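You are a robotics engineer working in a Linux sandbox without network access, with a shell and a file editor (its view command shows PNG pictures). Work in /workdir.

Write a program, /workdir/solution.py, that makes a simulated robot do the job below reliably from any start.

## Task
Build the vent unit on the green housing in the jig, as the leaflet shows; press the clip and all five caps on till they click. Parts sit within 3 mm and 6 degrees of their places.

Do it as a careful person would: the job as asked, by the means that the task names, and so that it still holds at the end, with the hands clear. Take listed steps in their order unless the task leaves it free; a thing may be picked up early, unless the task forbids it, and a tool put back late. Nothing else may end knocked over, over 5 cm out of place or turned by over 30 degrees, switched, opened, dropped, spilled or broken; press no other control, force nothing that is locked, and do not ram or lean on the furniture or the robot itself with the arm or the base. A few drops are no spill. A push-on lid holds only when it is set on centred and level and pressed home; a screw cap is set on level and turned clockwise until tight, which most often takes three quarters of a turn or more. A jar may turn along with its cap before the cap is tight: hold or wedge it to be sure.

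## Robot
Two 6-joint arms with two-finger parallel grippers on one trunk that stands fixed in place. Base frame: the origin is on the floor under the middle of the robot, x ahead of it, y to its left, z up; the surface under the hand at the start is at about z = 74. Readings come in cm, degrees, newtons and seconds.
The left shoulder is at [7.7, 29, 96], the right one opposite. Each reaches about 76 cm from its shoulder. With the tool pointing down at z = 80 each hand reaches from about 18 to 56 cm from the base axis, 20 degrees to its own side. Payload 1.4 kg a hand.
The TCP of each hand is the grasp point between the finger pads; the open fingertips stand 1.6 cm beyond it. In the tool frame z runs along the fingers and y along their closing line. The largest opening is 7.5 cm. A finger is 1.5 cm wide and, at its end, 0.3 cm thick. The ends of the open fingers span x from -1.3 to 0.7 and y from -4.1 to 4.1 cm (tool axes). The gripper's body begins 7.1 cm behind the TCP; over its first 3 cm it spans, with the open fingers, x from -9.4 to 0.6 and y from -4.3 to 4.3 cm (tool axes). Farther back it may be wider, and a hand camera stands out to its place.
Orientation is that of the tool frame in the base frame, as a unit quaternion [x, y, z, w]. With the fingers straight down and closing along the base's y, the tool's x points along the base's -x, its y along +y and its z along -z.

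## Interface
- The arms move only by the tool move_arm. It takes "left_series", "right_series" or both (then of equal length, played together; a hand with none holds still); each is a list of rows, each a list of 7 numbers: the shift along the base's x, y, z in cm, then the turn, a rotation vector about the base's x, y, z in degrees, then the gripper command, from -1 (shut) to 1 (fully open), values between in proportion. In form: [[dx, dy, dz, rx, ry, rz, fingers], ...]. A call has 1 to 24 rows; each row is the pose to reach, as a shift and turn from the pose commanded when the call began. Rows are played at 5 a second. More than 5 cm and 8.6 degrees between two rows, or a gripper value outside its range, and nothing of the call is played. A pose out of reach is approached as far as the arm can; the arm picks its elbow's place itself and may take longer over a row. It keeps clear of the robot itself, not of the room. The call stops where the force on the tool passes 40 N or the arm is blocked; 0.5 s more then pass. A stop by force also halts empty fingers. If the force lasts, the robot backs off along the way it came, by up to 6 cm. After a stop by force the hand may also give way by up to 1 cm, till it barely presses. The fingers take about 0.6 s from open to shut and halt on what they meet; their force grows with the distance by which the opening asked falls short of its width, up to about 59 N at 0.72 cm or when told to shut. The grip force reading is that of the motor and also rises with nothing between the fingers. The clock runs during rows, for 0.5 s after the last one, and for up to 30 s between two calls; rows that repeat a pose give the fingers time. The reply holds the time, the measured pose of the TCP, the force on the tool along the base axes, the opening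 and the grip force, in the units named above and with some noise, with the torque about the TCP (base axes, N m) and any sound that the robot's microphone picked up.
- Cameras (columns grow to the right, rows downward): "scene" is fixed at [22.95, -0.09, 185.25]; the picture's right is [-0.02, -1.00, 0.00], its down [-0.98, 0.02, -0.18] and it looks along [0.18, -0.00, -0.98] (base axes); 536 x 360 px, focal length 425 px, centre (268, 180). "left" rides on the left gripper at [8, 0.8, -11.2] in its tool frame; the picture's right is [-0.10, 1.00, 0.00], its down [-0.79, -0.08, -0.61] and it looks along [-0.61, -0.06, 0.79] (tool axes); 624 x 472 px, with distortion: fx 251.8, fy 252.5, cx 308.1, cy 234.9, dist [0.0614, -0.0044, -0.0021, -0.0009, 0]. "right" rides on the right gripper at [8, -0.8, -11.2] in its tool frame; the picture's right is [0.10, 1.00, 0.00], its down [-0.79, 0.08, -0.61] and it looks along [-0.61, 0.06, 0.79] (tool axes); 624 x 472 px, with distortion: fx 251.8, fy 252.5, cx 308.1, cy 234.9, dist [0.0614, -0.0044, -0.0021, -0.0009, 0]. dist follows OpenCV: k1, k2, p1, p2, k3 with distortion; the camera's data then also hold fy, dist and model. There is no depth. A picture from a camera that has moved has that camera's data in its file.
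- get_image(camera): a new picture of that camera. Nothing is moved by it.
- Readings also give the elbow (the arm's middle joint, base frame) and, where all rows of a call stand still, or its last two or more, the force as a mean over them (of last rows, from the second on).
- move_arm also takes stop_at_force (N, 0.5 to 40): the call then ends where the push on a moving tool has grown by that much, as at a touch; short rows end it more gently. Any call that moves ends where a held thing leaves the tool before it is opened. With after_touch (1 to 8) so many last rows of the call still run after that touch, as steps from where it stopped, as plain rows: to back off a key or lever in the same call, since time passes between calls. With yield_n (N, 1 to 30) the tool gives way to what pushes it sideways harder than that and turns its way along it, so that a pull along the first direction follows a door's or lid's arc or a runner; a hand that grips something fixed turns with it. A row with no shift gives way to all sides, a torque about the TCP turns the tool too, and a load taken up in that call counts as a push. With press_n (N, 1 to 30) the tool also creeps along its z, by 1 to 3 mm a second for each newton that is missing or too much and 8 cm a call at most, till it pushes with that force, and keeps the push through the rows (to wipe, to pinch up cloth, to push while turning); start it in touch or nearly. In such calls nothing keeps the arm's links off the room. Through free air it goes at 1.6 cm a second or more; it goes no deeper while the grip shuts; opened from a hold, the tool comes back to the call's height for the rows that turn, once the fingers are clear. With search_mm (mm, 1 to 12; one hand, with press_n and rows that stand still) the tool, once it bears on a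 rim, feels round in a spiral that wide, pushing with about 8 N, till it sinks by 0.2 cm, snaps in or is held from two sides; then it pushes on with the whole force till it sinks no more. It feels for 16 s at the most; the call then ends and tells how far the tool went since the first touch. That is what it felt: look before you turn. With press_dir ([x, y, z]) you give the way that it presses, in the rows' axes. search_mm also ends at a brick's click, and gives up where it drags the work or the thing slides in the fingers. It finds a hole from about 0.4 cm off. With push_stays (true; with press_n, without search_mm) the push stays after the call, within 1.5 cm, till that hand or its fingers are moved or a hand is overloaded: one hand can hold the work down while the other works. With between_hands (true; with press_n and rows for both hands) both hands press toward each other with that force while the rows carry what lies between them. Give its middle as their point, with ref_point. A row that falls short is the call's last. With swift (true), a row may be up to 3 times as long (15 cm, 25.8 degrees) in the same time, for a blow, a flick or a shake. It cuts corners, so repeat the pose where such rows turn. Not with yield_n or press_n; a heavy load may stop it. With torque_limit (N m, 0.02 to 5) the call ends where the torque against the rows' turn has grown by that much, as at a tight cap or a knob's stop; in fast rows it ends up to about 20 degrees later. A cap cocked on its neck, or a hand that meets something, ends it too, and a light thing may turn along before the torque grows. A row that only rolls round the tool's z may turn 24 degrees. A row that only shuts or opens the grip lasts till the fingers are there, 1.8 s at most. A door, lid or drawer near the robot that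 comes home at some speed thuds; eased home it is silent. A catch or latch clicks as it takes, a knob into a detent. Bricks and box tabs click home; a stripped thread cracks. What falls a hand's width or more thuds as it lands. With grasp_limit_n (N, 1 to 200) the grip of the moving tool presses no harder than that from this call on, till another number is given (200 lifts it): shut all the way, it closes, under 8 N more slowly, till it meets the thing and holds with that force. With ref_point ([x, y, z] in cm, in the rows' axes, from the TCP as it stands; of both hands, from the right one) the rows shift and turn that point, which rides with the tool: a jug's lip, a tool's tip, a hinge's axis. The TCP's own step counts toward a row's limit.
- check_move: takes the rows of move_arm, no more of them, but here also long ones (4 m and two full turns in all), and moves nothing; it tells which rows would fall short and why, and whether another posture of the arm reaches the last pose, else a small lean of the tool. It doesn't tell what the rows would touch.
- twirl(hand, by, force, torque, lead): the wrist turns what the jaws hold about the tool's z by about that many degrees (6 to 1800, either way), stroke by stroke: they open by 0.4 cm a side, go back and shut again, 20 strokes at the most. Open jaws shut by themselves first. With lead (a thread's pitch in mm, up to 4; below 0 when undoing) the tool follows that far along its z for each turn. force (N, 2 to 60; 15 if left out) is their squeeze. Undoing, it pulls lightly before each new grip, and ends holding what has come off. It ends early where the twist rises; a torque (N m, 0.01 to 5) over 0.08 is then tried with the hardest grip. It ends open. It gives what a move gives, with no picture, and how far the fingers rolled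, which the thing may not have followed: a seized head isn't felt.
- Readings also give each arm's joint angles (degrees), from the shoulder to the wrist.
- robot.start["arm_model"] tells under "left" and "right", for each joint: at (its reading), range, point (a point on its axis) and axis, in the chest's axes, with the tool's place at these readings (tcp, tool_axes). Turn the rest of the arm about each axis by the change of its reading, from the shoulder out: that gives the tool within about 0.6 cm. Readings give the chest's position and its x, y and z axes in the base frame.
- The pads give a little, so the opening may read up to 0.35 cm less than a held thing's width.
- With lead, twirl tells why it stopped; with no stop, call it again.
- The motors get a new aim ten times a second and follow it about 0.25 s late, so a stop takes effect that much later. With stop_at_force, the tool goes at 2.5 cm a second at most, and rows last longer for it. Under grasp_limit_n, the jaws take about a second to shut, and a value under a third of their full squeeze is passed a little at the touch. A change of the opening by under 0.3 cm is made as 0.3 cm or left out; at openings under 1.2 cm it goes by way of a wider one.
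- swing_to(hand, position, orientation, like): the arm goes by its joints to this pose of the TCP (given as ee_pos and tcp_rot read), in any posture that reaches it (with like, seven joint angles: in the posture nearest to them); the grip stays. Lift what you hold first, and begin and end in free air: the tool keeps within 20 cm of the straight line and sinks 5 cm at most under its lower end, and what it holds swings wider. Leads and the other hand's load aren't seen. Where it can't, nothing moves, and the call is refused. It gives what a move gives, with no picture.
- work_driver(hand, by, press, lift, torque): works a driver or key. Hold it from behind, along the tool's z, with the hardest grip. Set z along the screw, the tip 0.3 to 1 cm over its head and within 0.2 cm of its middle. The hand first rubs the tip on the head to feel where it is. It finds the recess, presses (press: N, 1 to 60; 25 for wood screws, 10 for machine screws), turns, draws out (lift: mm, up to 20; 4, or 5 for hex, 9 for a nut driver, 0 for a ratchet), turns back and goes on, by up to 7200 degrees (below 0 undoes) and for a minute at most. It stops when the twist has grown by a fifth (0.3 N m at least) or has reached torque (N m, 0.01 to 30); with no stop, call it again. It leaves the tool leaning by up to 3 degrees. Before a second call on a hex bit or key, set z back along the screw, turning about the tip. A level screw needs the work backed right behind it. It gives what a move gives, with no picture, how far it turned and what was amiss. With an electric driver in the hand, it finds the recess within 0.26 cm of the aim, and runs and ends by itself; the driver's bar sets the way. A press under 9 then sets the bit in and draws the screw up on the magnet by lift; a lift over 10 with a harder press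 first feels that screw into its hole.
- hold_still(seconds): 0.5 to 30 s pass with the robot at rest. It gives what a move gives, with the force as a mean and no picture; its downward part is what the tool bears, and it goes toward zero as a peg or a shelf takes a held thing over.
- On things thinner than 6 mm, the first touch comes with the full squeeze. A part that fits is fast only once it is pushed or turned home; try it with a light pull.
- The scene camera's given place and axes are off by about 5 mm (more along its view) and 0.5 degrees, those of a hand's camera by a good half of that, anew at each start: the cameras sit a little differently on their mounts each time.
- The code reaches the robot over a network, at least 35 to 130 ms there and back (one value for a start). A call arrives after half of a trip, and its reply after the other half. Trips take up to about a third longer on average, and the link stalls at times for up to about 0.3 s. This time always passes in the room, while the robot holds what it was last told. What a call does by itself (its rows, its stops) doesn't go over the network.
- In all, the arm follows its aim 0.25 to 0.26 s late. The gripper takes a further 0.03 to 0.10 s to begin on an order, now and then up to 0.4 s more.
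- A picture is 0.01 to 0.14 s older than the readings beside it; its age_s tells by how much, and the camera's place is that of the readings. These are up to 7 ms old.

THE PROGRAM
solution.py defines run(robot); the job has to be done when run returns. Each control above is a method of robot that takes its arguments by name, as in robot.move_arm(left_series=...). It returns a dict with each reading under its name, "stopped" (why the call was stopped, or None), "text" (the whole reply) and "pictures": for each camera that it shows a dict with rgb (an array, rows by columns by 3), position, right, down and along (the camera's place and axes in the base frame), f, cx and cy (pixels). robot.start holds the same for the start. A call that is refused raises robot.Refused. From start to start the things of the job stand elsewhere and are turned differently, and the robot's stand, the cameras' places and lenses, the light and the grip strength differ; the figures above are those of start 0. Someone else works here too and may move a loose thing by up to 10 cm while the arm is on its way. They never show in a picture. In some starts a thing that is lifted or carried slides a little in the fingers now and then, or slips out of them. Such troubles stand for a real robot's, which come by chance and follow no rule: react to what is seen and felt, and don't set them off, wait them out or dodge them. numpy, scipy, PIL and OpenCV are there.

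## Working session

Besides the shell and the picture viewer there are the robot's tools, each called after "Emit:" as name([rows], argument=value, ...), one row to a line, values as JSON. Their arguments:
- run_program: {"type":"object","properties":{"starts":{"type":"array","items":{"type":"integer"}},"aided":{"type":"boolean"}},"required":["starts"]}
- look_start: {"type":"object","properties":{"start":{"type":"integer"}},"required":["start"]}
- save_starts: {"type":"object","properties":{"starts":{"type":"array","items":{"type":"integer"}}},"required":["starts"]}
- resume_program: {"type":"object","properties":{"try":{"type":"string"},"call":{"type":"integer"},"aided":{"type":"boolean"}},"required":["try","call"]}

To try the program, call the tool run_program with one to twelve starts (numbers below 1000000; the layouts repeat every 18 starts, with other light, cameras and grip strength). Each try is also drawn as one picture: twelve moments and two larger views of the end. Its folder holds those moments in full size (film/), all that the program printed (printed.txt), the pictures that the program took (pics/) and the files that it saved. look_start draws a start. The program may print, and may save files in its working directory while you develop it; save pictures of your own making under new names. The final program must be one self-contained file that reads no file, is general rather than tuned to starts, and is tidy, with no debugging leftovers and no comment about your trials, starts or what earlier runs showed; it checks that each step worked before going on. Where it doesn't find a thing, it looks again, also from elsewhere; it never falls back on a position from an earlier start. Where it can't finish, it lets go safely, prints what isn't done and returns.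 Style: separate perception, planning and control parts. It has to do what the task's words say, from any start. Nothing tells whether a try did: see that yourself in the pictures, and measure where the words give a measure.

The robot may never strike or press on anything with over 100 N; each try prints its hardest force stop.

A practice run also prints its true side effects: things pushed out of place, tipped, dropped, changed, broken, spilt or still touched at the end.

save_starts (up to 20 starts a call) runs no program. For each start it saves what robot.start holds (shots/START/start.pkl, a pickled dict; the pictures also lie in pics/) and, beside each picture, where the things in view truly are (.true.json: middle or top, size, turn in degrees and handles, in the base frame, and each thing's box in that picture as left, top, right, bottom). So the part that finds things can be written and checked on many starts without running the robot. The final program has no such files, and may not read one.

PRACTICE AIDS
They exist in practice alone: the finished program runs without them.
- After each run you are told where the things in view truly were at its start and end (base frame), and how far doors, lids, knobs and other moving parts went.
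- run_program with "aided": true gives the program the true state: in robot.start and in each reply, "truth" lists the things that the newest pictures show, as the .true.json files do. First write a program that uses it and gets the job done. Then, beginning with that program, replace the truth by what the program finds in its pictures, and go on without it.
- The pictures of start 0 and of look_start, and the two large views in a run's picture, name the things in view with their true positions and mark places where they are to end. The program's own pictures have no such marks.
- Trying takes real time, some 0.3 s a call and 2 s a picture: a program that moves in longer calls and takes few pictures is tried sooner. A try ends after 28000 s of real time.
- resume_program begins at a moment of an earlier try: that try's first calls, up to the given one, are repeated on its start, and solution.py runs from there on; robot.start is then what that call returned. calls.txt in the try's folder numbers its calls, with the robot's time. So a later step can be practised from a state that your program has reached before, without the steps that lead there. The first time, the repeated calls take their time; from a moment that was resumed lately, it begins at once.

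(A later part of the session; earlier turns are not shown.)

```bash
cd /workdir && wc -l src/*.py solution.py && cat src/g_job.py
```

```text
   246 src/a_geom.py
   190 src/b_shapes.py
   243 src/c_vision.py
   256 src/c_wfind.py
   128 src/d_kinematics.py
   257 src/e_plan.py
   189 src/f_control.py
   313 src/g_job.py
  1913 solution.py
  3735 total
# ======================================================================================
# The job
# ======================================================================================

# Views of the jig for calibration: distance, lean and twist.
JIG_VIEWS = ((36, 10, 0), (28, 25, 30), (24, 0, -30), (21, 20, 0))
# Points that an arm looks at to find the parts: ahead of its foot, and toward the other arm.
TABLE_VIEWS = ((56, 18), (54, -8), (30, -10), (27, 20))
# How far an arm gives, unseen by its readings, at a light touch.
GIVE = 0.08


# Pushes, in newtons, with which a part is pressed on.
PUSHES = (7, 12, 16, 20, 25, 30, 35)
# By how much the goes at a seat aim beside it: along the hand's heading, and across.
SHIFTS = ((0, 0), (0, 0), (0.13, 0), (-0.13, 0), (0, 0.13), (0, -0.13))


class Stuck(Exception):
    """The job can't be finished."""


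class Job:
    """Finds the things, and fits the parts one after the other."""

    def __init__(self, robot):
        self.robot, self.bench = robot, Bench()
        self.arms = [Arm(robot, side) for side in ("left", "right")]
        scene = Picture(robot.start["pictures"]["scene"])
        jig = guess_jig(View(scene, scene.given, []),
                        [View(arm.first_picture, arm.first_picture.given, arm.hand()) for arm in self.arms])
        for arm in self.arms:
            arm.calibration = Calibration(arm.chain, inverse(jig), arm.mount)
        self.active = None

    # ---- Getting about

    def beside(self, arm, ahead, inward, height=0.0):
        """A point given from an arm's foot: ahead, and toward the other arm."""
        foot = arm.chain.points[0]
        point = apply(arm.calibration.base, [foot[0] + ahead, foot[1] - np.sign(foot[1]) * inward, foot[2]])
        return np.r_[point[:2], height]

    def park(self, arm):
        place = self.beside(arm, 22, -6, 24)
        tool = pose(place, hand_axes(heading_of(place - arm.foot()), 0))
        arm.travel(Obstacles(self.bench), arm.solve(tool, margin=MARGIN)[0])

    def send(self, arm, joints, without=None):
        """Takes an arm somewhere, once the other is out of its way."""
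        for other in self.arms:
            if other is not arm and self.active is not arm:
                self.park(other)
        self.active = arm
        arm.travel(Obstacles(self.bench, without), joints)

    def view_of(self, arm, point, distance, lean, twist=0.0):
        joints = plan_view(arm, Obstacles(self.bench), point, distance, lean, twist)
        if joints is None:
            return None
        self.send(arm, joints)
        return arm.look()

    # ---- Finding the things

    def anchor(self, arm, view, doubt):
        """Corrects a view's camera, and the arm's calibration, by the jig in it.  Tells whether that worked."""
        fit = find_camera(view, self.bench, doubt)
        if fit.support < (0.5 if doubt > 2 else 0.3) or len(fit.edges.points) < 60:
            return False
        view.camera = fit.pose
        arm.learn(fit.pose, fit.information)
        return True

    def calibrate(self, arm):
        views = []
        for distance, lean, twist in JIG_VIEWS * 2:
            view = self.view_of(arm, 2 * UP, distance, lean, twist)
            if view is None:
                continue
            if self.anchor(arm, view, 5 if views else 10):
                views.append(view)
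            elif not views:
                place, score = match_marks(view, JIG_MARKS, 90)
                if score > 0.35:
                    arm.calibration.base = inverse(place) @ arm.calibration.base
            if len(views) == len(JIG_VIEWS):
                return views
        raise Trouble("the %s hand's camera can't make out the jig" % arm.side)

    def take_stock(self, views):
        """Adds to the bench what these views show of the things that are lacking."""
        bench = self.bench
        if bench.rack is None:
            found = [rack for rack in (find_rack(view, bench) for view in views) if rack]
            bench.rack = max(found, key=lambda rack: rack[1])[0] if found else None
        sightings = [part for kind in bench.missing() for view in views for part in find_parts(view, kind, bench)]
        bench.loose += merge_sightings(sightings, bench.loose + bench.fitted)

    def table_spots(self, arm, distance):
        return [(arm, self.beside(arm, ahead, inward), distance, 25 if ahead > 40 else 0) for ahead, inward in TABLE_VIEWS]

    def survey(self):
        views = []
        for arm in self.arms[::-1]:
            views += self.calibrate(arm)
            views += filter(None, (self.view_of(*spot) for spot in self.table_spots(arm, 38)))
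        self.bench.walls, self.bench.off_table = find_walls(views), find_off_table(views)
        self.take_stock(views)

    def search(self, kind, point=None):
        """Looks for one more part of a kind: round a point, then all over the table, and then from nearer by."""
        known = len(self.bench.loose_of(kind))
        spots = [] if point is None else [(self.active, point * [1, 1, 0], *view) for view in ((30, 0), (40, 15))]
        spots += [spot for distance in (38, 27) for arm in self.arms for spot in self.table_spots(arm, distance)]
        for view in filter(None, (self.view_of(*spot) for spot in spots)):
            self.take_stock([view])
            if len(self.bench.loose_of(kind)) > known:
                return True
        return False

    # ---- Taking a part

    def forget(self, part, why):
        self.bench.loose.remove(part)
        return Lost(why % part.kind.name, part.pose[:3, 3])

    def measure(self, arm, part, spread, height_spread, reach):
        """Refines the pose of a loose part from a new picture.  Tells whether it is to be seen."""
        prior = information_of(spread, spread, height_spread, 0.3, 0.3, 3)
        fit = arm.look().fit(part.kind.shape, part.pose, prior, self.bench.things(part), reach)
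        note('  measure %.2f/%.2f' % (fit.support, fit.score), (fit.pose - part.pose)[:3, 3])  #dev
        if fit.score > 0.55:
            part.pose = flat_pose(fit.pose[:3, 3], yaw_of(fit.pose if part.kind.period else part.pose))
        return fit.score > 0.55

    def feel_table(self, arm, part, grasp):
        """Touches the table with the fingers on both sides of a part, to learn how high the hand truly is."""
        touched = not arm.lower(shifted(part.pose @ grasp, -(part.kind.tips + 1.5) * UP), TIP * UP, 0.4)
        height = lowest_point(arm.tool(), arm.opening) + GIVE
        note('  table', touched, height)  #dev
        if not touched or abs(height) > 0.9:
            raise self.forget(part, "the fingers didn't come down beside the %s")
        sight = part.pose[:3, 3] - arm.camera_at(arm.joints)[:3, 3]
        part.pose = shifted(part.pose, sight * (height - part.pose[2, 3]) / sight[2])

    def take(self, arm, part, grasp):
        kind = part.kind
        arm.ask_opening(open_for(kind)[0])
        self.send(arm, arm.solve(shifted(part.pose @ grasp, 6 * UP), margin=MARGIN)[0])
        if not self.measure(arm, part, 0.8, 0.25, 16):
            raise self.forget(part, "the %s isn't where it was")
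        arm.move_to(shifted(part.pose @ grasp, (1.6 - kind.tips if kind.small else 0.7) * UP), 0.5)
        if kind.small:
            self.feel_table(arm, part, grasp)
            arm.move_to(shifted(part.pose @ grasp, 0.1 * UP))
        self.measure(arm, part, 0.3, 0.02 if kind.small else 0.15, 8)
        arm.lower(part.pose @ grasp, TIP * UP, 0.3, 0.15)
        error = (arm.tool() - part.pose @ grasp)[:3, 3]  #dev
        arm.set_opening(0, grasp_limit_n=kind.squeeze)
        held = inverse(arm.tool()) @ part.pose
        note('  take', arm.side, 'lean %.0f' % (180 - tilt_of(grasp)), 'err', error, (arm.tool() - part.pose @ grasp)[:3, 3], 'open', arm.opening)  #dev
        if not arm.holds(kind):
            arm.set_opening(open_for(kind)[0])
            raise self.forget(part, "the fingers have missed the %s")
        axis = apply(held, (kind.tips + 0.4) * UP)
        self.bench.loose.remove(part)
        arm.load = Load(kind, shifted(held, [0, -axis[1], 0]), part.pose)

    def let_go(self, arm):
        """Opens the fingers and lifts them off the part.  A filter that leans is first pushed upright."""
        arm.relax()
        load, arm.load = arm.load, None
        arm.set_opening(open_for(load.kind)[1])
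        leaning = (arm.tool() @ load.pose)[:3, 2] * [1, 1, 0]
        if load.kind is FILTER and np.linalg.norm(leaning) > 0.08:
            arm.move_to(swung(arm.tool(), -0.6 * unit(leaning) - 1.7 * leaning), 0.15)
        arm.move_to(shifted(arm.tool(), 4 * UP))

    def set_down(self, arm, place):
        load = arm.load
        self.send(arm, arm.solve(shifted(place @ inverse(load.pose), 2.0 * UP), margin=1)[0])
        arm.lower(shifted(place @ inverse(load.pose), -1.2 * UP), load.pose[:3, 3], 0.4)
        self.bench.loose.append(Part(load.kind, level(arm.tool() @ load.pose, 0)))
        self.let_go(arm)

    # ---- Fitting a part

    def sight(self, arm):
        """Finds the unit and the held part in one picture."""
        view = arm.look()
        before = arm.tool() @ arm.load.pose  #dev
        fit = find_load(view, arm.mount, arm.load, self.bench)
        if fit.score > 0.5:
            arm.load.move_hinge(fit.pose)
            view = View(view.picture, view.camera, arm.hand())
        middle = arm.tool() @ arm.load.pose  #dev
        ok = self.anchor(arm, view, 1)
        note('  load %.2f/%.2f' % (fit.support, fit.score), len(fit.edges.points), arm.load.slip, 'moved', (middle - before)[:3, 3], 'anchor', ok, (arm.tool() @ arm.load.pose - middle)[:3, 3])  #dev

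    def correct_by_touch(self, arm, height):
        """The held part rests on something this high.  That tells how far it is along the camera's line of sight."""
        self.sight(arm)
        tool, load = arm.tool(), arm.load
        sight = (tool @ (load.pose - arm.mount))[:3, 3]
        error = height - (tool @ load.pose)[2, 3]
        note('  touch error', error)  #dev
        if -0.9 < error < 0.6:
            load.taken = shifted(load.pose, tool[:3, :3].T @ sight * error / sight[2])
            load.move_hinge(load.hinge)

    def insert(self, arm, seat, place):
        """One go at putting the held part on its seat.  Tells whether it has got there."""
        load, bottom = arm.load, place[2, 3]
        first, searches = searches_for(load.kind, apply(inverse(place), arm.camera_at(arm.joints)[:3, 3]))
        mouth = seat.entry + load.kind.radius * abs(first[2, 0])

        def at(height, move=first):
            return shifted(place, (height - bottom) * UP) @ move @ inverse(load.pose)

        def lower(height, step, **how):
            return arm.lower(at(height), load.pose[:3, 3], step, **how)

        def above():
            return (arm.tool() @ load.pose)[2, 3] - bottom

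        def where():  #dev
            P = arm.tool() @ load.pose  #dev
            return np.r_[(P - place)[:2, 3], P[2, 3], turn_of(P @ inverse(place))]  #dev

        arm.move_to(at(seat.entry + 2.0))
        lower(mouth + 0.7, 0.45)
        self.sight(arm)
        free = lower(mouth + 0.25, 0.15, tolerance=0.06, patience=0.45)
        note('  gate', free, where())  #dev
        for moves in [None] + searches:
            if moves:
                arm.rub([at(bottom, move) for move in moves], load.pose[:3, 3])
                note('  stir', where())  #dev
            if lower(seat.entry - 0.7, 0.3, steering=0, patience=0.45):
                lower(bottom - (0 if load.kind is DAMPER else 0.6), 0.5, steering=0)
            note('  down', where(), arm.drag)  #dev
            if load.kind.clicks and not arm.clicked and above() < 0.6:
                arm.press(load.pose[:3, 3], PUSHES)
                note('  press', arm.clicked, where(), arm.opening)  #dev
            if arm.clicked if load.kind.clicks else above() < 0.35 and (moves or load.kind is not FILTER):
                return True
        self.correct_by_touch(arm, seat.entry)
        return False

    def put(self, arm, seat, place):
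        above = place @ pose((seat.entry + 2.0 - place[2, 3]) * UP)
        self.send(arm, arm.solve(above @ inverse(arm.load.pose), margin=1)[0])
        self.sight(arm)
        arm.clicked = False
        ahead = turn([0, 0, heading_of(arm.tool()[:3, 1]) - 90])
        if not any(self.insert(arm, seat, shifted(place, ahead @ [*shift, 0])) for shift in SHIFTS):
            raise Trouble("the %s won't go on" % seat.kind.name)
        self.sight(arm)  #dev
        note('  seated: in-hand error', (arm.tool() @ arm.load.pose - place)[:3, 3], 'camera at', (arm.camera_at(arm.joints) - place)[:3, 3])  #dev
        self.let_go(arm)

    def confirm(self, arm, part):
        """Looks whether a fitted part sits on its place: from where the hand is, and then from elsewhere."""
        for twist in (0, 35, -35):
            view = self.view_of(arm, part.pose[:3, 3], 22, 15, twist) if twist else arm.look()
            if view:
                self.anchor(arm, view, 2 if twist else 1)
                if sits_well(view, part, self.bench):
                    return
        self.bench.fitted.remove(part)
        raise Lost("the %s doesn't sit on its place" % part.kind.name, part.pose[:3, 3])

    def advance(self, seat):
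        """Makes one move for a seat.  Tells whether that has filled it."""
        kind = seat.kind
        if not self.bench.loose_of(kind) and not self.search(kind):
            raise Stuck("no %s is to be found" % kind.name)
        transfer = plan_transfer(self.arms, self.bench, seat)
        if transfer is None:
            raise Stuck("no arm reaches the %s and its place" % kind.name)
        note(kind.name, 'cost %.1f' % transfer.cost, transfer.part.pose[:2, 3], '->', transfer.place[:3, 3], 'tilt %.0f' % tilt_of(transfer.place))  #dev
        arm = transfer.arm
        self.take(arm, transfer.part, transfer.grasp)
        if not transfer.seat:
            self.set_down(arm, transfer.place)
            return False
        self.put(arm, seat, transfer.place)
        self.bench.fitted.append(Part(kind, seat.pose))
        if not kind.clicks:
            self.confirm(arm, self.bench.fitted[-1])
        return True

    def free_hand(self):
        """Lifts the hand at work clear, and sets down what it still holds."""
        arm = self.active
        arm.move_to(shifted(arm.tool(), 3 * UP))
        if arm.load:
            self.set_down(arm, arm.load.origin)

    def fill(self, seat):
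        """Brings a part to a seat, and begins anew where a step doesn't work."""
        for _ in range(8):
            try:
                if self.advance(seat):
                    return
            except Trouble as trouble:
                print("Beginning this step anew:", trouble)
                note('  TROUBLE', trouble)  #dev
                self.free_hand()
                if isinstance(trouble, Lost):
                    self.search(seat.kind, trouble.point)
        raise Stuck("the %s can't be fitted" % seat.kind.name)
```

```bash
cd /workdir && cat src/f_control.py
```

```text
# ======================================================================================
# Control
# ======================================================================================


class Trouble(Exception):
    """A step has not worked."""


class Lost(Trouble):
    """A part isn't where it was believed to be: at this point."""

    def __init__(self, why, point):
        super().__init__(why)
        self.point = point


def heard_click(reply):
    return any(line.startswith("heard") and ("snap" in line or "click" in line) for line in reply["text"].splitlines())


class Arm:
    """One arm with its gripper and camera.  Its poses are in the jig's axes and are those of the true fingers."""

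    LAG = np.array([0.15, 0.35, 0.2, 0.22, 0.2, 0.25])
    STIFFNESS = np.array([80, 80, 80, 10, 10, 10])
    DRAG = 0.5
    MOST_ROWS = 24

    def __init__(self, robot, side):
        self.robot, self.side = robot, side
        self.chain = Chain(robot.start, side)
        self._read(robot.start)
        self.aim, self.grip, self.load = self.joints, 1.0, None
        self.first_picture = Picture(robot.start["pictures"][side])
        given = inverse(self.chain.forward(self.joints)) @ self.first_picture.given
        self.mount = find_mount(self.first_picture, given, self.opening)[0]
        self.calibration, self.correction = None, np.eye(4)
        self.drag, self.clicked = self.DRAG, False
        self.relax()

    def _read(self, reply):
        tool = pose(reply[self.side + "_ee_pos"], Rotation.from_quat(reply[self.side + "_tcp_rot"]).as_matrix())
        self.joints = self.chain.refine(np.array(reply[self.side + "_joint angles"])[self.chain.used], tool)
        self.opening = max(reply[self.side + "_gripper_width"], 0.0)

    def foot(self):
        return apply(self.calibration.base, self.chain.points[0])

    def camera_at(self, joints):
        return self.correction @ self.calibration.camera(joints)

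    def tool_at(self, joints):
        return self.camera_at(joints) @ inverse(self.mount)

    def tool(self):
        return self.tool_at(self.joints)

    def solve(self, tools, seed=None, margin=0.0):
        return self.calibration.solve(inverse(self.correction) @ tools @ self.mount, seed, margin)

    def hand(self):
        """The hand and its load, in the camera's axes."""
        things = [(hand_shape(self.opening), np.eye(4))] + ([] if self.load is None else [self.load.thing()])
        return seen_from(self.mount, things)

    def holds(self, kind):
        return -0.35 < self.opening - kind.width < 0.2

    def look(self):
        picture = Picture(self.robot.get_image(camera=self.side)["pictures"][self.side])
        return View(picture, self.camera_at(self.joints), self.hand())

    def learn(self, camera, information):
        """Takes in where the camera has been seen to be."""
        self.calibration.learn(self.joints, camera, information)
        self.correction = camera @ inverse(self.calibration.camera(self.joints))

    def relax(self):
        """Aims at where the arm is.  That ends any push, and makes the aim known again."""
        self.aim = self.joints
        tool, like = self.chain.forward(self.aim), np.zeros(7)
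        like[self.chain.used] = self.aim
        try:
            self._read(self.robot.swing_to(hand=self.side, position=tool[:3, 3].tolist(), like=like.tolist(),
                                           orientation=Rotation.from_matrix(tool[:3, :3]).as_quat().tolist()))
        except self.robot.Refused:
            pass

    def play(self, rows, **options):
        """Plays rows of joint angles in one call."""
        begin = self.chain.forward(self.aim)
        series = [[float(v) for v in (*(tool - begin)[:3, 3], *turn_of(tool @ inverse(begin)), self.grip)]
                  for tool in self.chain.forward(np.array(rows))]
        reply = self.robot.move_arm(**{self.side + "_series": series}, **options)
        self._read(reply)
        self.aim = rows[-1]
        self.clicked |= heard_click(reply)
        if reply["stopped"] or "out of reach" in reply["text"]:
            self.relax()
            self._read(self.robot.hold_still(seconds=1))
        if self.load and not self.holds(self.load.kind):
            load, self.load = self.load, None
            raise Lost("the %s has slipped out of the fingers" % load.kind.name, (self.tool() @ load.pose)[:3, 3])
        return reply

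    def play_all(self, rows):
        for some in np.array_split(rows, -(-len(rows) // self.MOST_ROWS)):
            stopped = self.play(some)["stopped"]
            if stopped:
                raise Trouble("the %s arm was stopped: %s" % (self.side, stopped))

    def follow(self, way, pace=1.0):
        """Moves along a way of joint angles, aiming a little beyond its end to make up for friction."""
        rows = timed(self.chain, np.vstack([self.aim, way]), pace)
        heading = np.clip((rows[-1] - np.vstack([self.joints, rows])[-min(4, len(rows) + 1)]) / 0.3, -1, 1)
        self.play_all(np.vstack([rows[:-1], [rows[-1] + self.LAG * heading] * 2, rows[-1:]]))
        if np.abs(self.joints - self.aim).max() > 1.2:
            self._read(self.robot.hold_still(seconds=1))

    def travel(self, obstacles, goal):
        """Goes up, across and down to these joint angles."""
        way = plan_way(self, obstacles, goal, self.load)
        self.correction, self.drag = np.eye(4), self.DRAG
        self.follow(way)

    def move_to(self, tool, pace=0.35):
        self.follow(straight_way(self, self.aim, tool), pace)

    def lower(self, tool, point, step, tolerance=np.inf, steering=0.5, patience=0.9):
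        """Feels its way down to a pose in steps, keeping a point of the tool over its place.

        Tells whether it got there.  It gives up, resting on what is in the way, when the aim has run ahead of the
        tool by patience more than it needs to in free air.
        """
        aim, goal = self.tool_at(self.aim), apply(tool, point)
        miss, waits = apply(self.tool(), point) - goal, 0
        while True:
            down = np.clip(miss[2], 0.15, step) if miss[2] > 0.08 else min(miss[2] + 0.2, 0)
            waits += down <= 0
            if waits > 3 or (down == 0 and np.linalg.norm(miss[:2]) < tolerance):
                return True
            twist = wrap(heading_of(self.tool()[:3, 1]) - heading_of(tool[:3, 1]))
            place = apply(aim, point) - np.r_[steering * miss[:2], down]
            aim = flat_pose(place, -steering * twist) @ pose([0, 0, 0], aim[:3, :3]) @ pose(-point)
            rows = np.linspace(self.aim, self.solve(aim, self.aim, 0.3)[0], 2 + int(abs(down) / 0.4))[1:]
            stopped = self.play(rows)["stopped"]
            before, miss = miss, apply(self.tool(), point) - goal
            lead = (apply(self.tool(), point) - place)[2]
            if (before - miss)[2] > 0.7 * down > 0:
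                self.drag = np.clip(lead, 0.3, 1.2)
            if stopped or lead > self.drag + patience:
                return False

    def bearing(self, point, force):
        """By how much the soft joints have to be aimed off to push a point of the tool straight down with a force."""
        heights = np.array([apply(self.tool_at(self.joints + 0.1 * axis), point)[2] for axis in np.eye(6)])
        levers = (heights - apply(self.tool(), point)[2]) / 100 / np.radians(0.1)
        return -np.degrees(force * levers / self.STIFFNESS)

    def rub(self, tools, point):
        """Bears down lightly with a point of the tool and moves along these poses, at the height where it rests."""
        def resting(tools):
            height = apply(self.tool(), point)[2]
            return self.solve(np.array([shifted(T, (height - apply(T, point)[2]) * UP) for T in tools]), self.joints, 0.3)[0]

        self.play_all(resting(tools) + self.bearing(point, 2.5))
        self.play(np.linspace(self.aim, resting(tools[-1:])[0], 3)[1:])

    def press(self, point, forces):
        """Pushes a point of the tool straight down, harder and harder, till it clicks or begins to slide aside."""
        rest, start = self.joints, apply(self.tool(), point)
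        for force in forces:
            reply = self.play(np.linspace(self.aim, rest + self.bearing(point, force), 4)[1:])
            slid = np.linalg.norm((apply(self.tool(), point) - start)[:2])
            note('    push', force, self.clicked, apply(self.tool(), point) - start, np.array(reply[self.side + '_contact_force']))  #dev
            if self.clicked or reply["stopped"] or slid > 0.4 + 0.03 * force:
                break
        self.play(np.linspace(self.aim, rest, 7)[1:])

    def ask_opening(self, opening):
        """The fingers go to this opening with the next move."""
        self.grip = float(np.clip(2 * opening / WIDEST - 1, -1, 1))

    def set_opening(self, opening, **options):
        self.ask_opening(opening)
        self.play([self.aim] * 3, **options)
```

```bash
cd /workdir && cat src/e_plan.py
```

```text
# ======================================================================================
# Planning: grasps, views and ways
# ======================================================================================

LEANS = (-14, 0, 7, 14, 21, 27, 32, 37, 42, 46, 50, 54)
TRAVEL = 8.0
MARGIN = 2.5

# The move of a part to a place; seat is None where that place is on the table.
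Transfer = namedtuple("Transfer", "cost part arm grasp place seat")
cost_of = attrgetter("cost")


def hand_axes(yaw, lean):
    """The tool's axes when it points down, leant by so much toward a heading."""
    return turn([0, 0, yaw]) @ turn([0, -lean, 0]) @ np.diag([-1.0, 1.0, -1.0])


def grasp_of(kind, yaw, lean, along=0.0):
    """The tool's pose in the axes of the part that it holds."""
    axes = hand_axes(0, lean)
    pad = axes @ [0.6 * np.sin(np.radians(lean)) - 0.05, 0, TIP]
    lowest = min(axes[2] @ [x, 0, TIP] for x in FINGER_SECTIONS[0][1:3])
    return flat_pose([0, 0, 0], yaw) @ pose([along - pad[0], 0, kind.tips - lowest], axes)


@lru_cache(maxsize=None)
def grasps_of(kind):
    """A row of grasps, all round the part, for each way of holding it; and what speaks against each row."""
    yaws, alongs = ((0, 180), (0, -1.5, -3)) if kind is FILTER else (range(0, 360, 10), (0,))
    ways = list(itertools.product(LEANS, alongs))
    grasps = np.array([[grasp_of(kind, yaw, lean, along) for yaw in yaws] for lean, along in ways])
    return grasps, np.array([(lean / 18) ** 2 + (along / 3) ** 2 for lean, along in ways])


@lru_cache(maxsize=None)
def hand_bounds(opening):
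    """The planes that bound each piece of a hand, with room round its body and its camera, and all its corners."""
    blocks = hand_shape(opening).blocks + [CAMERA_BODY]
    planes = np.array([np.resize(b.planes, (8, 4)) - [0, 0, 0, 0.5 * (b.stuff == ANY)] for b in blocks], np.float32)
    return planes, np.vstack([b.corners for b in blocks])


class Obstacles:
    """Points on the things that a hand must not meet."""

    def __init__(self, bench, without=None):
        points = np.vstack([apply(T, shape.rows[:, :3]) for shape, T in bench.things(without)])
        points = points[np.unique((points / 0.35).round(), axis=0, return_index=True)[1]]
        points = points[points[:, 2] > 0.1]
        self.points = np.vstack([points, bench.walls]).astype(np.float32)
        self.room = np.r_[np.zeros(len(points)), np.full(len(bench.walls), 2.0)]

    def clearance(self, tool, opening):
        """How far a hand stays from all things, and its camera from the table."""
        planes, _ = hand_bounds(opening)
        points = apply(inverse(tool), self.points).astype(np.float32)
        near = np.all((points > [-14, -11, -24]) & (points < [14, 11, 5]), axis=1)
        gaps = (planes[..., :3] @ points[near].T + planes[..., 3:]).max(1) - self.room[near]
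        return min(gaps.min(initial=3.0), apply(tool, CAMERA_BODY.corners)[:, 2].min() - 0.2)


def effort(arm, tools, obstacles, opening):
    """How awkward each of these poses is for an arm; infinite where it can't have them."""
    flat = tools.reshape(-1, 4, 4)
    costs = np.full(len(flat), np.inf)
    outward = heading_of(flat[:, :3, 3] - arm.foot())
    twist = wrap(heading_of(-flat[:, :3, 0]) - outward)
    tried = np.flatnonzero(np.abs(twist) < 112)
    joints, misses = arm.solve(np.array([flat[tried], flat[tried] + pose(5 * UP) - np.eye(4)]), margin=MARGIN)
    slack, bends = arm.chain.slack(joints).min(0), joints[..., 2].min(0) - arm.chain.straight
    for k, miss, room, bend in zip(tried, misses.max(0), slack, bends):
        gap = obstacles.clearance(flat[k], opening) if miss < 0.05 and room > 1.5 else 0
        if gap > 0.1:
            costs[k] = 4 / room + (32 / bend) ** 2 + 0.5 / min(gap, 1.5) + (twist[k] / 70) ** 2
    return costs.reshape(tools.shape[:-2])


def open_for(kind):
    """How wide the fingers are when they come to a part, and when they leave it."""
    return kind.width + 2.0, kind.width + 0.9


def pick_efforts(arm, kind, place, obstacles):
    return effort(arm, place @ grasps_of(kind)[0], obstacles, open_for(kind)[0])


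def put_efforts(arm, kind, place, obstacles):
    return effort(arm, place @ grasps_of(kind)[0], obstacles, open_for(kind)[1])


def best_transfer(part, arm, picks, puts, target, seat=None):
    """The best grasp for taking a part and setting it on a target, turned in any way that looks the same."""
    grasps, drawbacks = grasps_of(part.kind)
    count = grasps.shape[1]
    steps = range(0, count, max(count * part.kind.period // 360, 1))
    costs = np.array([picks + np.roll(puts, -step, 1) for step in steps]) + drawbacks[:, None]
    step, way, yaw = np.unravel_index(costs.argmin(), costs.shape)
    place = target @ flat_pose([0, 0, 0], steps[step] * 360 / count)
    return Transfer(costs.min(), part, arm, grasps[way, yaw], place, seat)


def approaches_to(seat):
    """Poses at which a part can be let go for a seat, and what speaks against each.

    A damper slides the last bit down its pin.  A filter may go in tilted, and then drops into its slot.
    """
    if seat.kind is DAMPER:
        return [(seat.pose, 0.0), (shifted(seat.pose, 0.5 * UP), 1.0), (shifted(seat.pose, UP), 1.5)]
    if seat.kind is not FILTER:
        return [(seat.pose, 0.0)]
    options = [(seat.pose, 0.0)]
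    for tilt in (6, 10, 14, 18, 22, 26):
        sine, cosine = np.sin(np.radians(tilt)), np.cos(np.radians(tilt))
        depth = min((SLOT_WIDTH * cosine - FILTER.width * (1 - sine ** 2 / 2)) / sine, 1.6)
        options.append((seat.pose @ pose((seat.entry - FLOOR - depth) * UP, turn([tilt, 0, 0])), 1 + (tilt / 8) ** 2))
    return options


def spiral(radius, twist):
    """Small moves of a part round its place, by which it finds its pins."""
    shares = np.r_[0, np.linspace(0.4, 1, 19), 0.8, 0.5, 0.25, 0]
    angles = np.radians(60) * np.arange(len(shares))
    return [flat_pose(share * radius * np.array([np.cos(angle), np.sin(angle), 0]), share * twist * np.sin(0.7 * angle))
            for share, angle in zip(shares, angles)]


def slot_strokes(end):
    """Moves of a filter whose one end (1 or -1) is dipped into its slot.

    That end is wiggled in and drawn to the slot's back, where the other end fits; then the filter is levelled.
    """
    moves = []
    for k in range(44):
        along = np.interp(k, (15, 28, 39, 43), (-0.25, 0.9, 0.9, 0))
        dip = np.interp(k, (31, 39), (4, 0))
        across = np.interp(k, (0, 14, 18, 39, 43), (0.25, 0.5, 0.35, 0.35, 0)) * np.sin(k * np.pi / 4)
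        twist = np.interp(k, (15, 20, 39, 43), (0, 2, 2, 0)) * np.sin(k * np.pi / 3)
        moves.append(pose([end * along, across, 0], turn([0, end * dip, twist])))
    return moves


def searches_for(kind, toward_camera):
    """How a part is first held over its place, and the moves by which it then finds its way in."""
    if kind is FILTER:
        strokes = slot_strokes(np.sign(toward_camera[0]))
        return strokes[0], [strokes, spiral(0.7, 1.5)]
    return np.eye(4), [spiral(radius, 1.5 * bool(kind.period)) for radius in (0.45, 0.7)]


def swung(tool, shift):
    """The tool turned about the wrist, so that the fingertips move aside by about this much."""
    axes = turn(np.degrees(np.cross(tool[:3, 2], shift) / 20)) @ tool[:3, :3]
    return pose(apply(tool, -20 * UP), axes) @ pose(20 * UP)


def free_spots(bench, part):
    """Places on the table, near the jig, where a part can be set down to be taken anew."""
    obstacles = Obstacles(bench, part).points
    spots = np.array([(x, y, 0) for x in range(-18, 7, 3) for y in range(-24, 25, 3)], float)
    room = np.linalg.norm(spots[:, None, :2] - obstacles[:, :2], axis=2).min(1) - part.kind.radius
    return [pose(spot) for spot in spots[room > 2.8] if bench.is_table(spot, part.kind.radius + 1.5)]


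def plan_transfer(arms, bench, seat):
    """The next move for a seat: a part goes to it, or else to a spot from where that is easier; None if none can."""
    kind, parts = seat.kind, bench.loose_of(seat.kind)
    around = {part: Obstacles(bench, part) for part in parts}
    picks = {part: {arm: pick_efforts(arm, kind, part.pose, around[part]) for arm in arms} for part in parts}
    puts = [(arm, put_efforts(arm, kind, target, around[parts[0]]) + drawback, target)
            for arm in arms for target, drawback in approaches_to(seat)]

    def to_seat(part, picks):
        return min((best_transfer(part, arm, picks[arm], *put, seat) for arm, *put in puts), key=cost_of)

    best = min((to_seat(part, picks[part]) for part in parts), key=cost_of)
    limit = best.cost - 1.5
    if best.cost > 5.5 and kind is not FILTER:
        part = min(parts, key=lambda part: min(costs.min() for costs in picks[part].values()))
        spots = sorted(free_spots(bench, part), key=lambda spot: sum(gap_between(spot, pose(a.foot())) ** 2 for a in arms))
        for spot in spots[:18:3]:
            there = {arm: pick_efforts(arm, kind, spot, around[part]) for arm in arms}
            first = min((best_transfer(part, arm, picks[part][arm], there[arm], spot) for arm in arms), key=cost_of)
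            cost = 0.3 * first.cost + to_seat(part, there).cost
            if cost < limit:
                best, limit = first, cost
    return best if np.isfinite(best.cost) else None


def plan_view(arm, obstacles, point, distance, lean, twist=0.0):
    """Joint angles at which a hand's camera has a point in plain view under its fingers; None if there are none."""
    outward = heading_of(point - arm.foot())
    sight = unit([-0.3, 0, 1])
    options = itertools.product((0, 8, -8, 16, -16, 24, 32), (0, 4, 8), (twist, twist / 2, 0))
    for more_lean, farther, yaw in sorted(options, key=lambda o: abs(o[0]) + o[1] + abs(o[2] - twist)):
        axes = hand_axes(outward + yaw, lean + more_lean)
        tool = pose(point - axes @ ((distance + farther) * sight + arm.mount[:3, 3]), axes)
        joints, miss = arm.solve(tool, margin=2 * MARGIN)
        reached = miss < 0.05 and arm.chain.slack(joints) > MARGIN
        if reached and lowest_point(tool, arm.opening) > TRAVEL and obstacles.clearance(tool, WIDEST) > 1.5:
            return joints
    return None


def lowest_point(tool, opening, load=None):
    """The height of the lowest point of a hand and of the part that it holds, whose pose is in the tool's axes."""
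    points = hand_bounds(round(opening, 1))[1]
    if load is not None:
        points = np.vstack([points, apply(load.pose, load.kind.shape.rows[::3, :3])])
    return apply(tool, points)[:, 2].min()


def straight_way(arm, start, tool):
    """Joint angles along a straight line from where these joint angles hold the tool to another pose."""
    begin = arm.tool_at(start)
    step = step_between(begin, tool)
    count = int(np.linalg.norm(step[:3]) + np.linalg.norm(step[3:]) / 3) + 1
    return arm.solve(np.array([nudged(begin, step * k / count) for k in range(1, count + 1)]), start, 0.6)[0]


def plan_way(arm, obstacles, goal, load=None):
    """Joint angles that lead up, across over everything, and down to the goal's joint angles."""
    ways = []
    for higher, back in ((0, 0), (2, 0), (2, 6), (6, 12), (12, 12)):
        ends = []
        for joints in (arm.joints, goal):
            tool = arm.tool_at(joints)
            rise = max(TRAVEL + higher - lowest_point(tool, arm.opening, load), 0)
            ends.append(np.vstack([joints, straight_way(arm, joints, shifted(tool, rise * UP))]))
        across = np.linspace(ends[0][-1], ends[1][-1], 13)[1:-1]
        tools = np.array([arm.tool_at(joints) for joints in across])
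        for tool, share in zip(tools, np.sin(np.linspace(0, np.pi, 13)[1:-1])):
            tool[:3, 3] += back * share * unit((arm.foot() - tool[:3, 3]) * [1, 1, 0])
            tool[2, 3] += max(TRAVEL + higher - lowest_point(tool, arm.opening, load), 0)
        across = np.array([arm.solve(tool, seed, MARGIN)[0] for tool, seed in zip(tools, across)])
        gap = min(obstacles.clearance(arm.tool_at(joints), round(arm.opening, 1)) for joints in across)
        ways.append((gap, np.vstack([ends[0], across, ends[1][::-1]])))
        if gap > 0.5:
            break
    return max(ways, key=lambda way: way[0])[1]


def timed(chain, way, pace):
    """Rows of joint angles along a way, evenly spaced, that set off and arrive gently."""
    tools = chain.forward(way)
    turns = Rotation.from_matrix(tools[1:, :3, :3] @ tools[:-1, :3, :3].transpose(0, 2, 1)).magnitude()
    lengths = np.max([np.abs(np.diff(way, axis=0)[:, :3]).max(1) / 4.5, np.abs(np.diff(way, axis=0)).max(1) / 7,
                      np.linalg.norm(np.diff(tools[:, :3, 3], axis=0), axis=1) / 3.8, np.degrees(turns) / 7], 0)
    marks = np.r_[0, np.cumsum(lengths + 1e-6)] / pace
    for count in itertools.count(1):
        speeds = np.minimum(1, np.minimum(np.arange(count) + 1, count - np.arange(count)) / 3)
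        if speeds.sum() >= marks[-1]:
            break
    at = np.cumsum(speeds) / speeds.sum() * marks[-1]
    return np.stack([np.interp(at, marks, angles) for angles in way.T], 1)
```

Emit:
resume_program(try="021_start22", call=190, aided=true)

```text
start 22: the program ran to its end; ended at 2248 s after 1420 calls; force stops 0; side effects: none; picture: runs/022_start22/film.png
truly, at the start (base frame, cm): brass bush middle [36.7, -10.5, 75.2], turned 8.0 degrees; fan wheel middle [63.3, -25.2, 75.1], turned -90.0 degrees; pleated filter middle [65.8, 33.0, 76.9], turned 0.0 degrees; rubber damper middle [52.3, -17.7, 74.6], turned 7.0 degrees; pleated filter middle [65.8, 28.5, 76.9], turned 0.0 degrees; rubber damper middle [54.9, -13.1, 74.6], turned -23.0 degrees; pleated filter middle [65.8, 24.0, 76.9], turned 0.0 degrees; rubber damper middle [48.6, -29.4, 74.6], turned 166.0 degrees; pleated filter middle [65.8, 19.5, 76.9], turned 0.0 degrees; rubber damper middle [40.6, -17.0, 74.6], turned 62.0 degrees; slotted vent cover middle [47.5, 38.2, 75.0], turned 94.0 degrees; spindle clip middle [41.9, -4.0, 74.5], turned 26.0 degrees; corner cap middle [42.0, -29.4, 74.7], turned 80.0 degrees; corner cap middle [73.0, -19.6, 74.7], turned 175.0 degrees; corner cap middle [50.9, -13.8, 74.7], turned 81.0 degrees; corner cap middle [51.6, -36.7, 74.7], turned 122.0 degrees
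truly, at the end (base frame, cm): fan wheel middle [56.9, 0.3, 76.6], turned -70.0 degrees; pleated filter middle [56.8, -6.1, 76.9], turned 0.0 degrees; rubber damper middle [62.5, 5.9, 79.4], turned 44.0 degrees; pleated filter middle [63.2, 0.3, 76.9], turned -90.0 degrees; pleated filter middle [56.8, 6.7, 76.9], turned 0.0 degrees; rubber damper middle [39.1, -9.0, 74.6], turned 160.0 degrees; pleated filter middle [50.4, 0.3, 76.9], turned -90.0 degrees; slotted vent cover middle [47.5, 38.2, 75.0], turned 94.0 degrees; corner cap middle [42.0, -29.4, 74.7], turned 80.0 degrees; corner cap middle [73.0, -19.6, 74.7], turned 175.0 degrees; corner cap middle [50.9, -13.8, 74.7], turned 81.0 degrees; dust cap middle [52.3, -50.6, 74.7], turned -11.0 degrees; vent housing middle [56.8, 0.3, 77.4], turned -90.0 degrees
Beginning this step anew: the rubber damper doesn't sit on its place
Beginning this step anew: the rubber damper won't go on
Beginning this step anew: the rubber damper won't go on
Beginning this step anew: the rubber damper won't go on
Beginning this step anew: the rubber damper won't go on
Beginning this step anew: the rubber damper doesn't sit on its place
Traceback (most recent call last):
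  File "solution.py", line 1908, in run
    for seat in SEATS[first:LAST+1]: job.fill(seat)
                                     ~~~~~~~~^^^^^^
  File "solution.py", line 1881, in fill
    note('=== seat', k); return _fill(self, seat)
                                ~~~~~^^^^^^^^^^^^
  File "solution.py", line 1822, in fill
    raise Stuck("the %s can't be fitted" % seat.kind.name)
<run_path>.Stuck: the rubber damper can't be fitted
```

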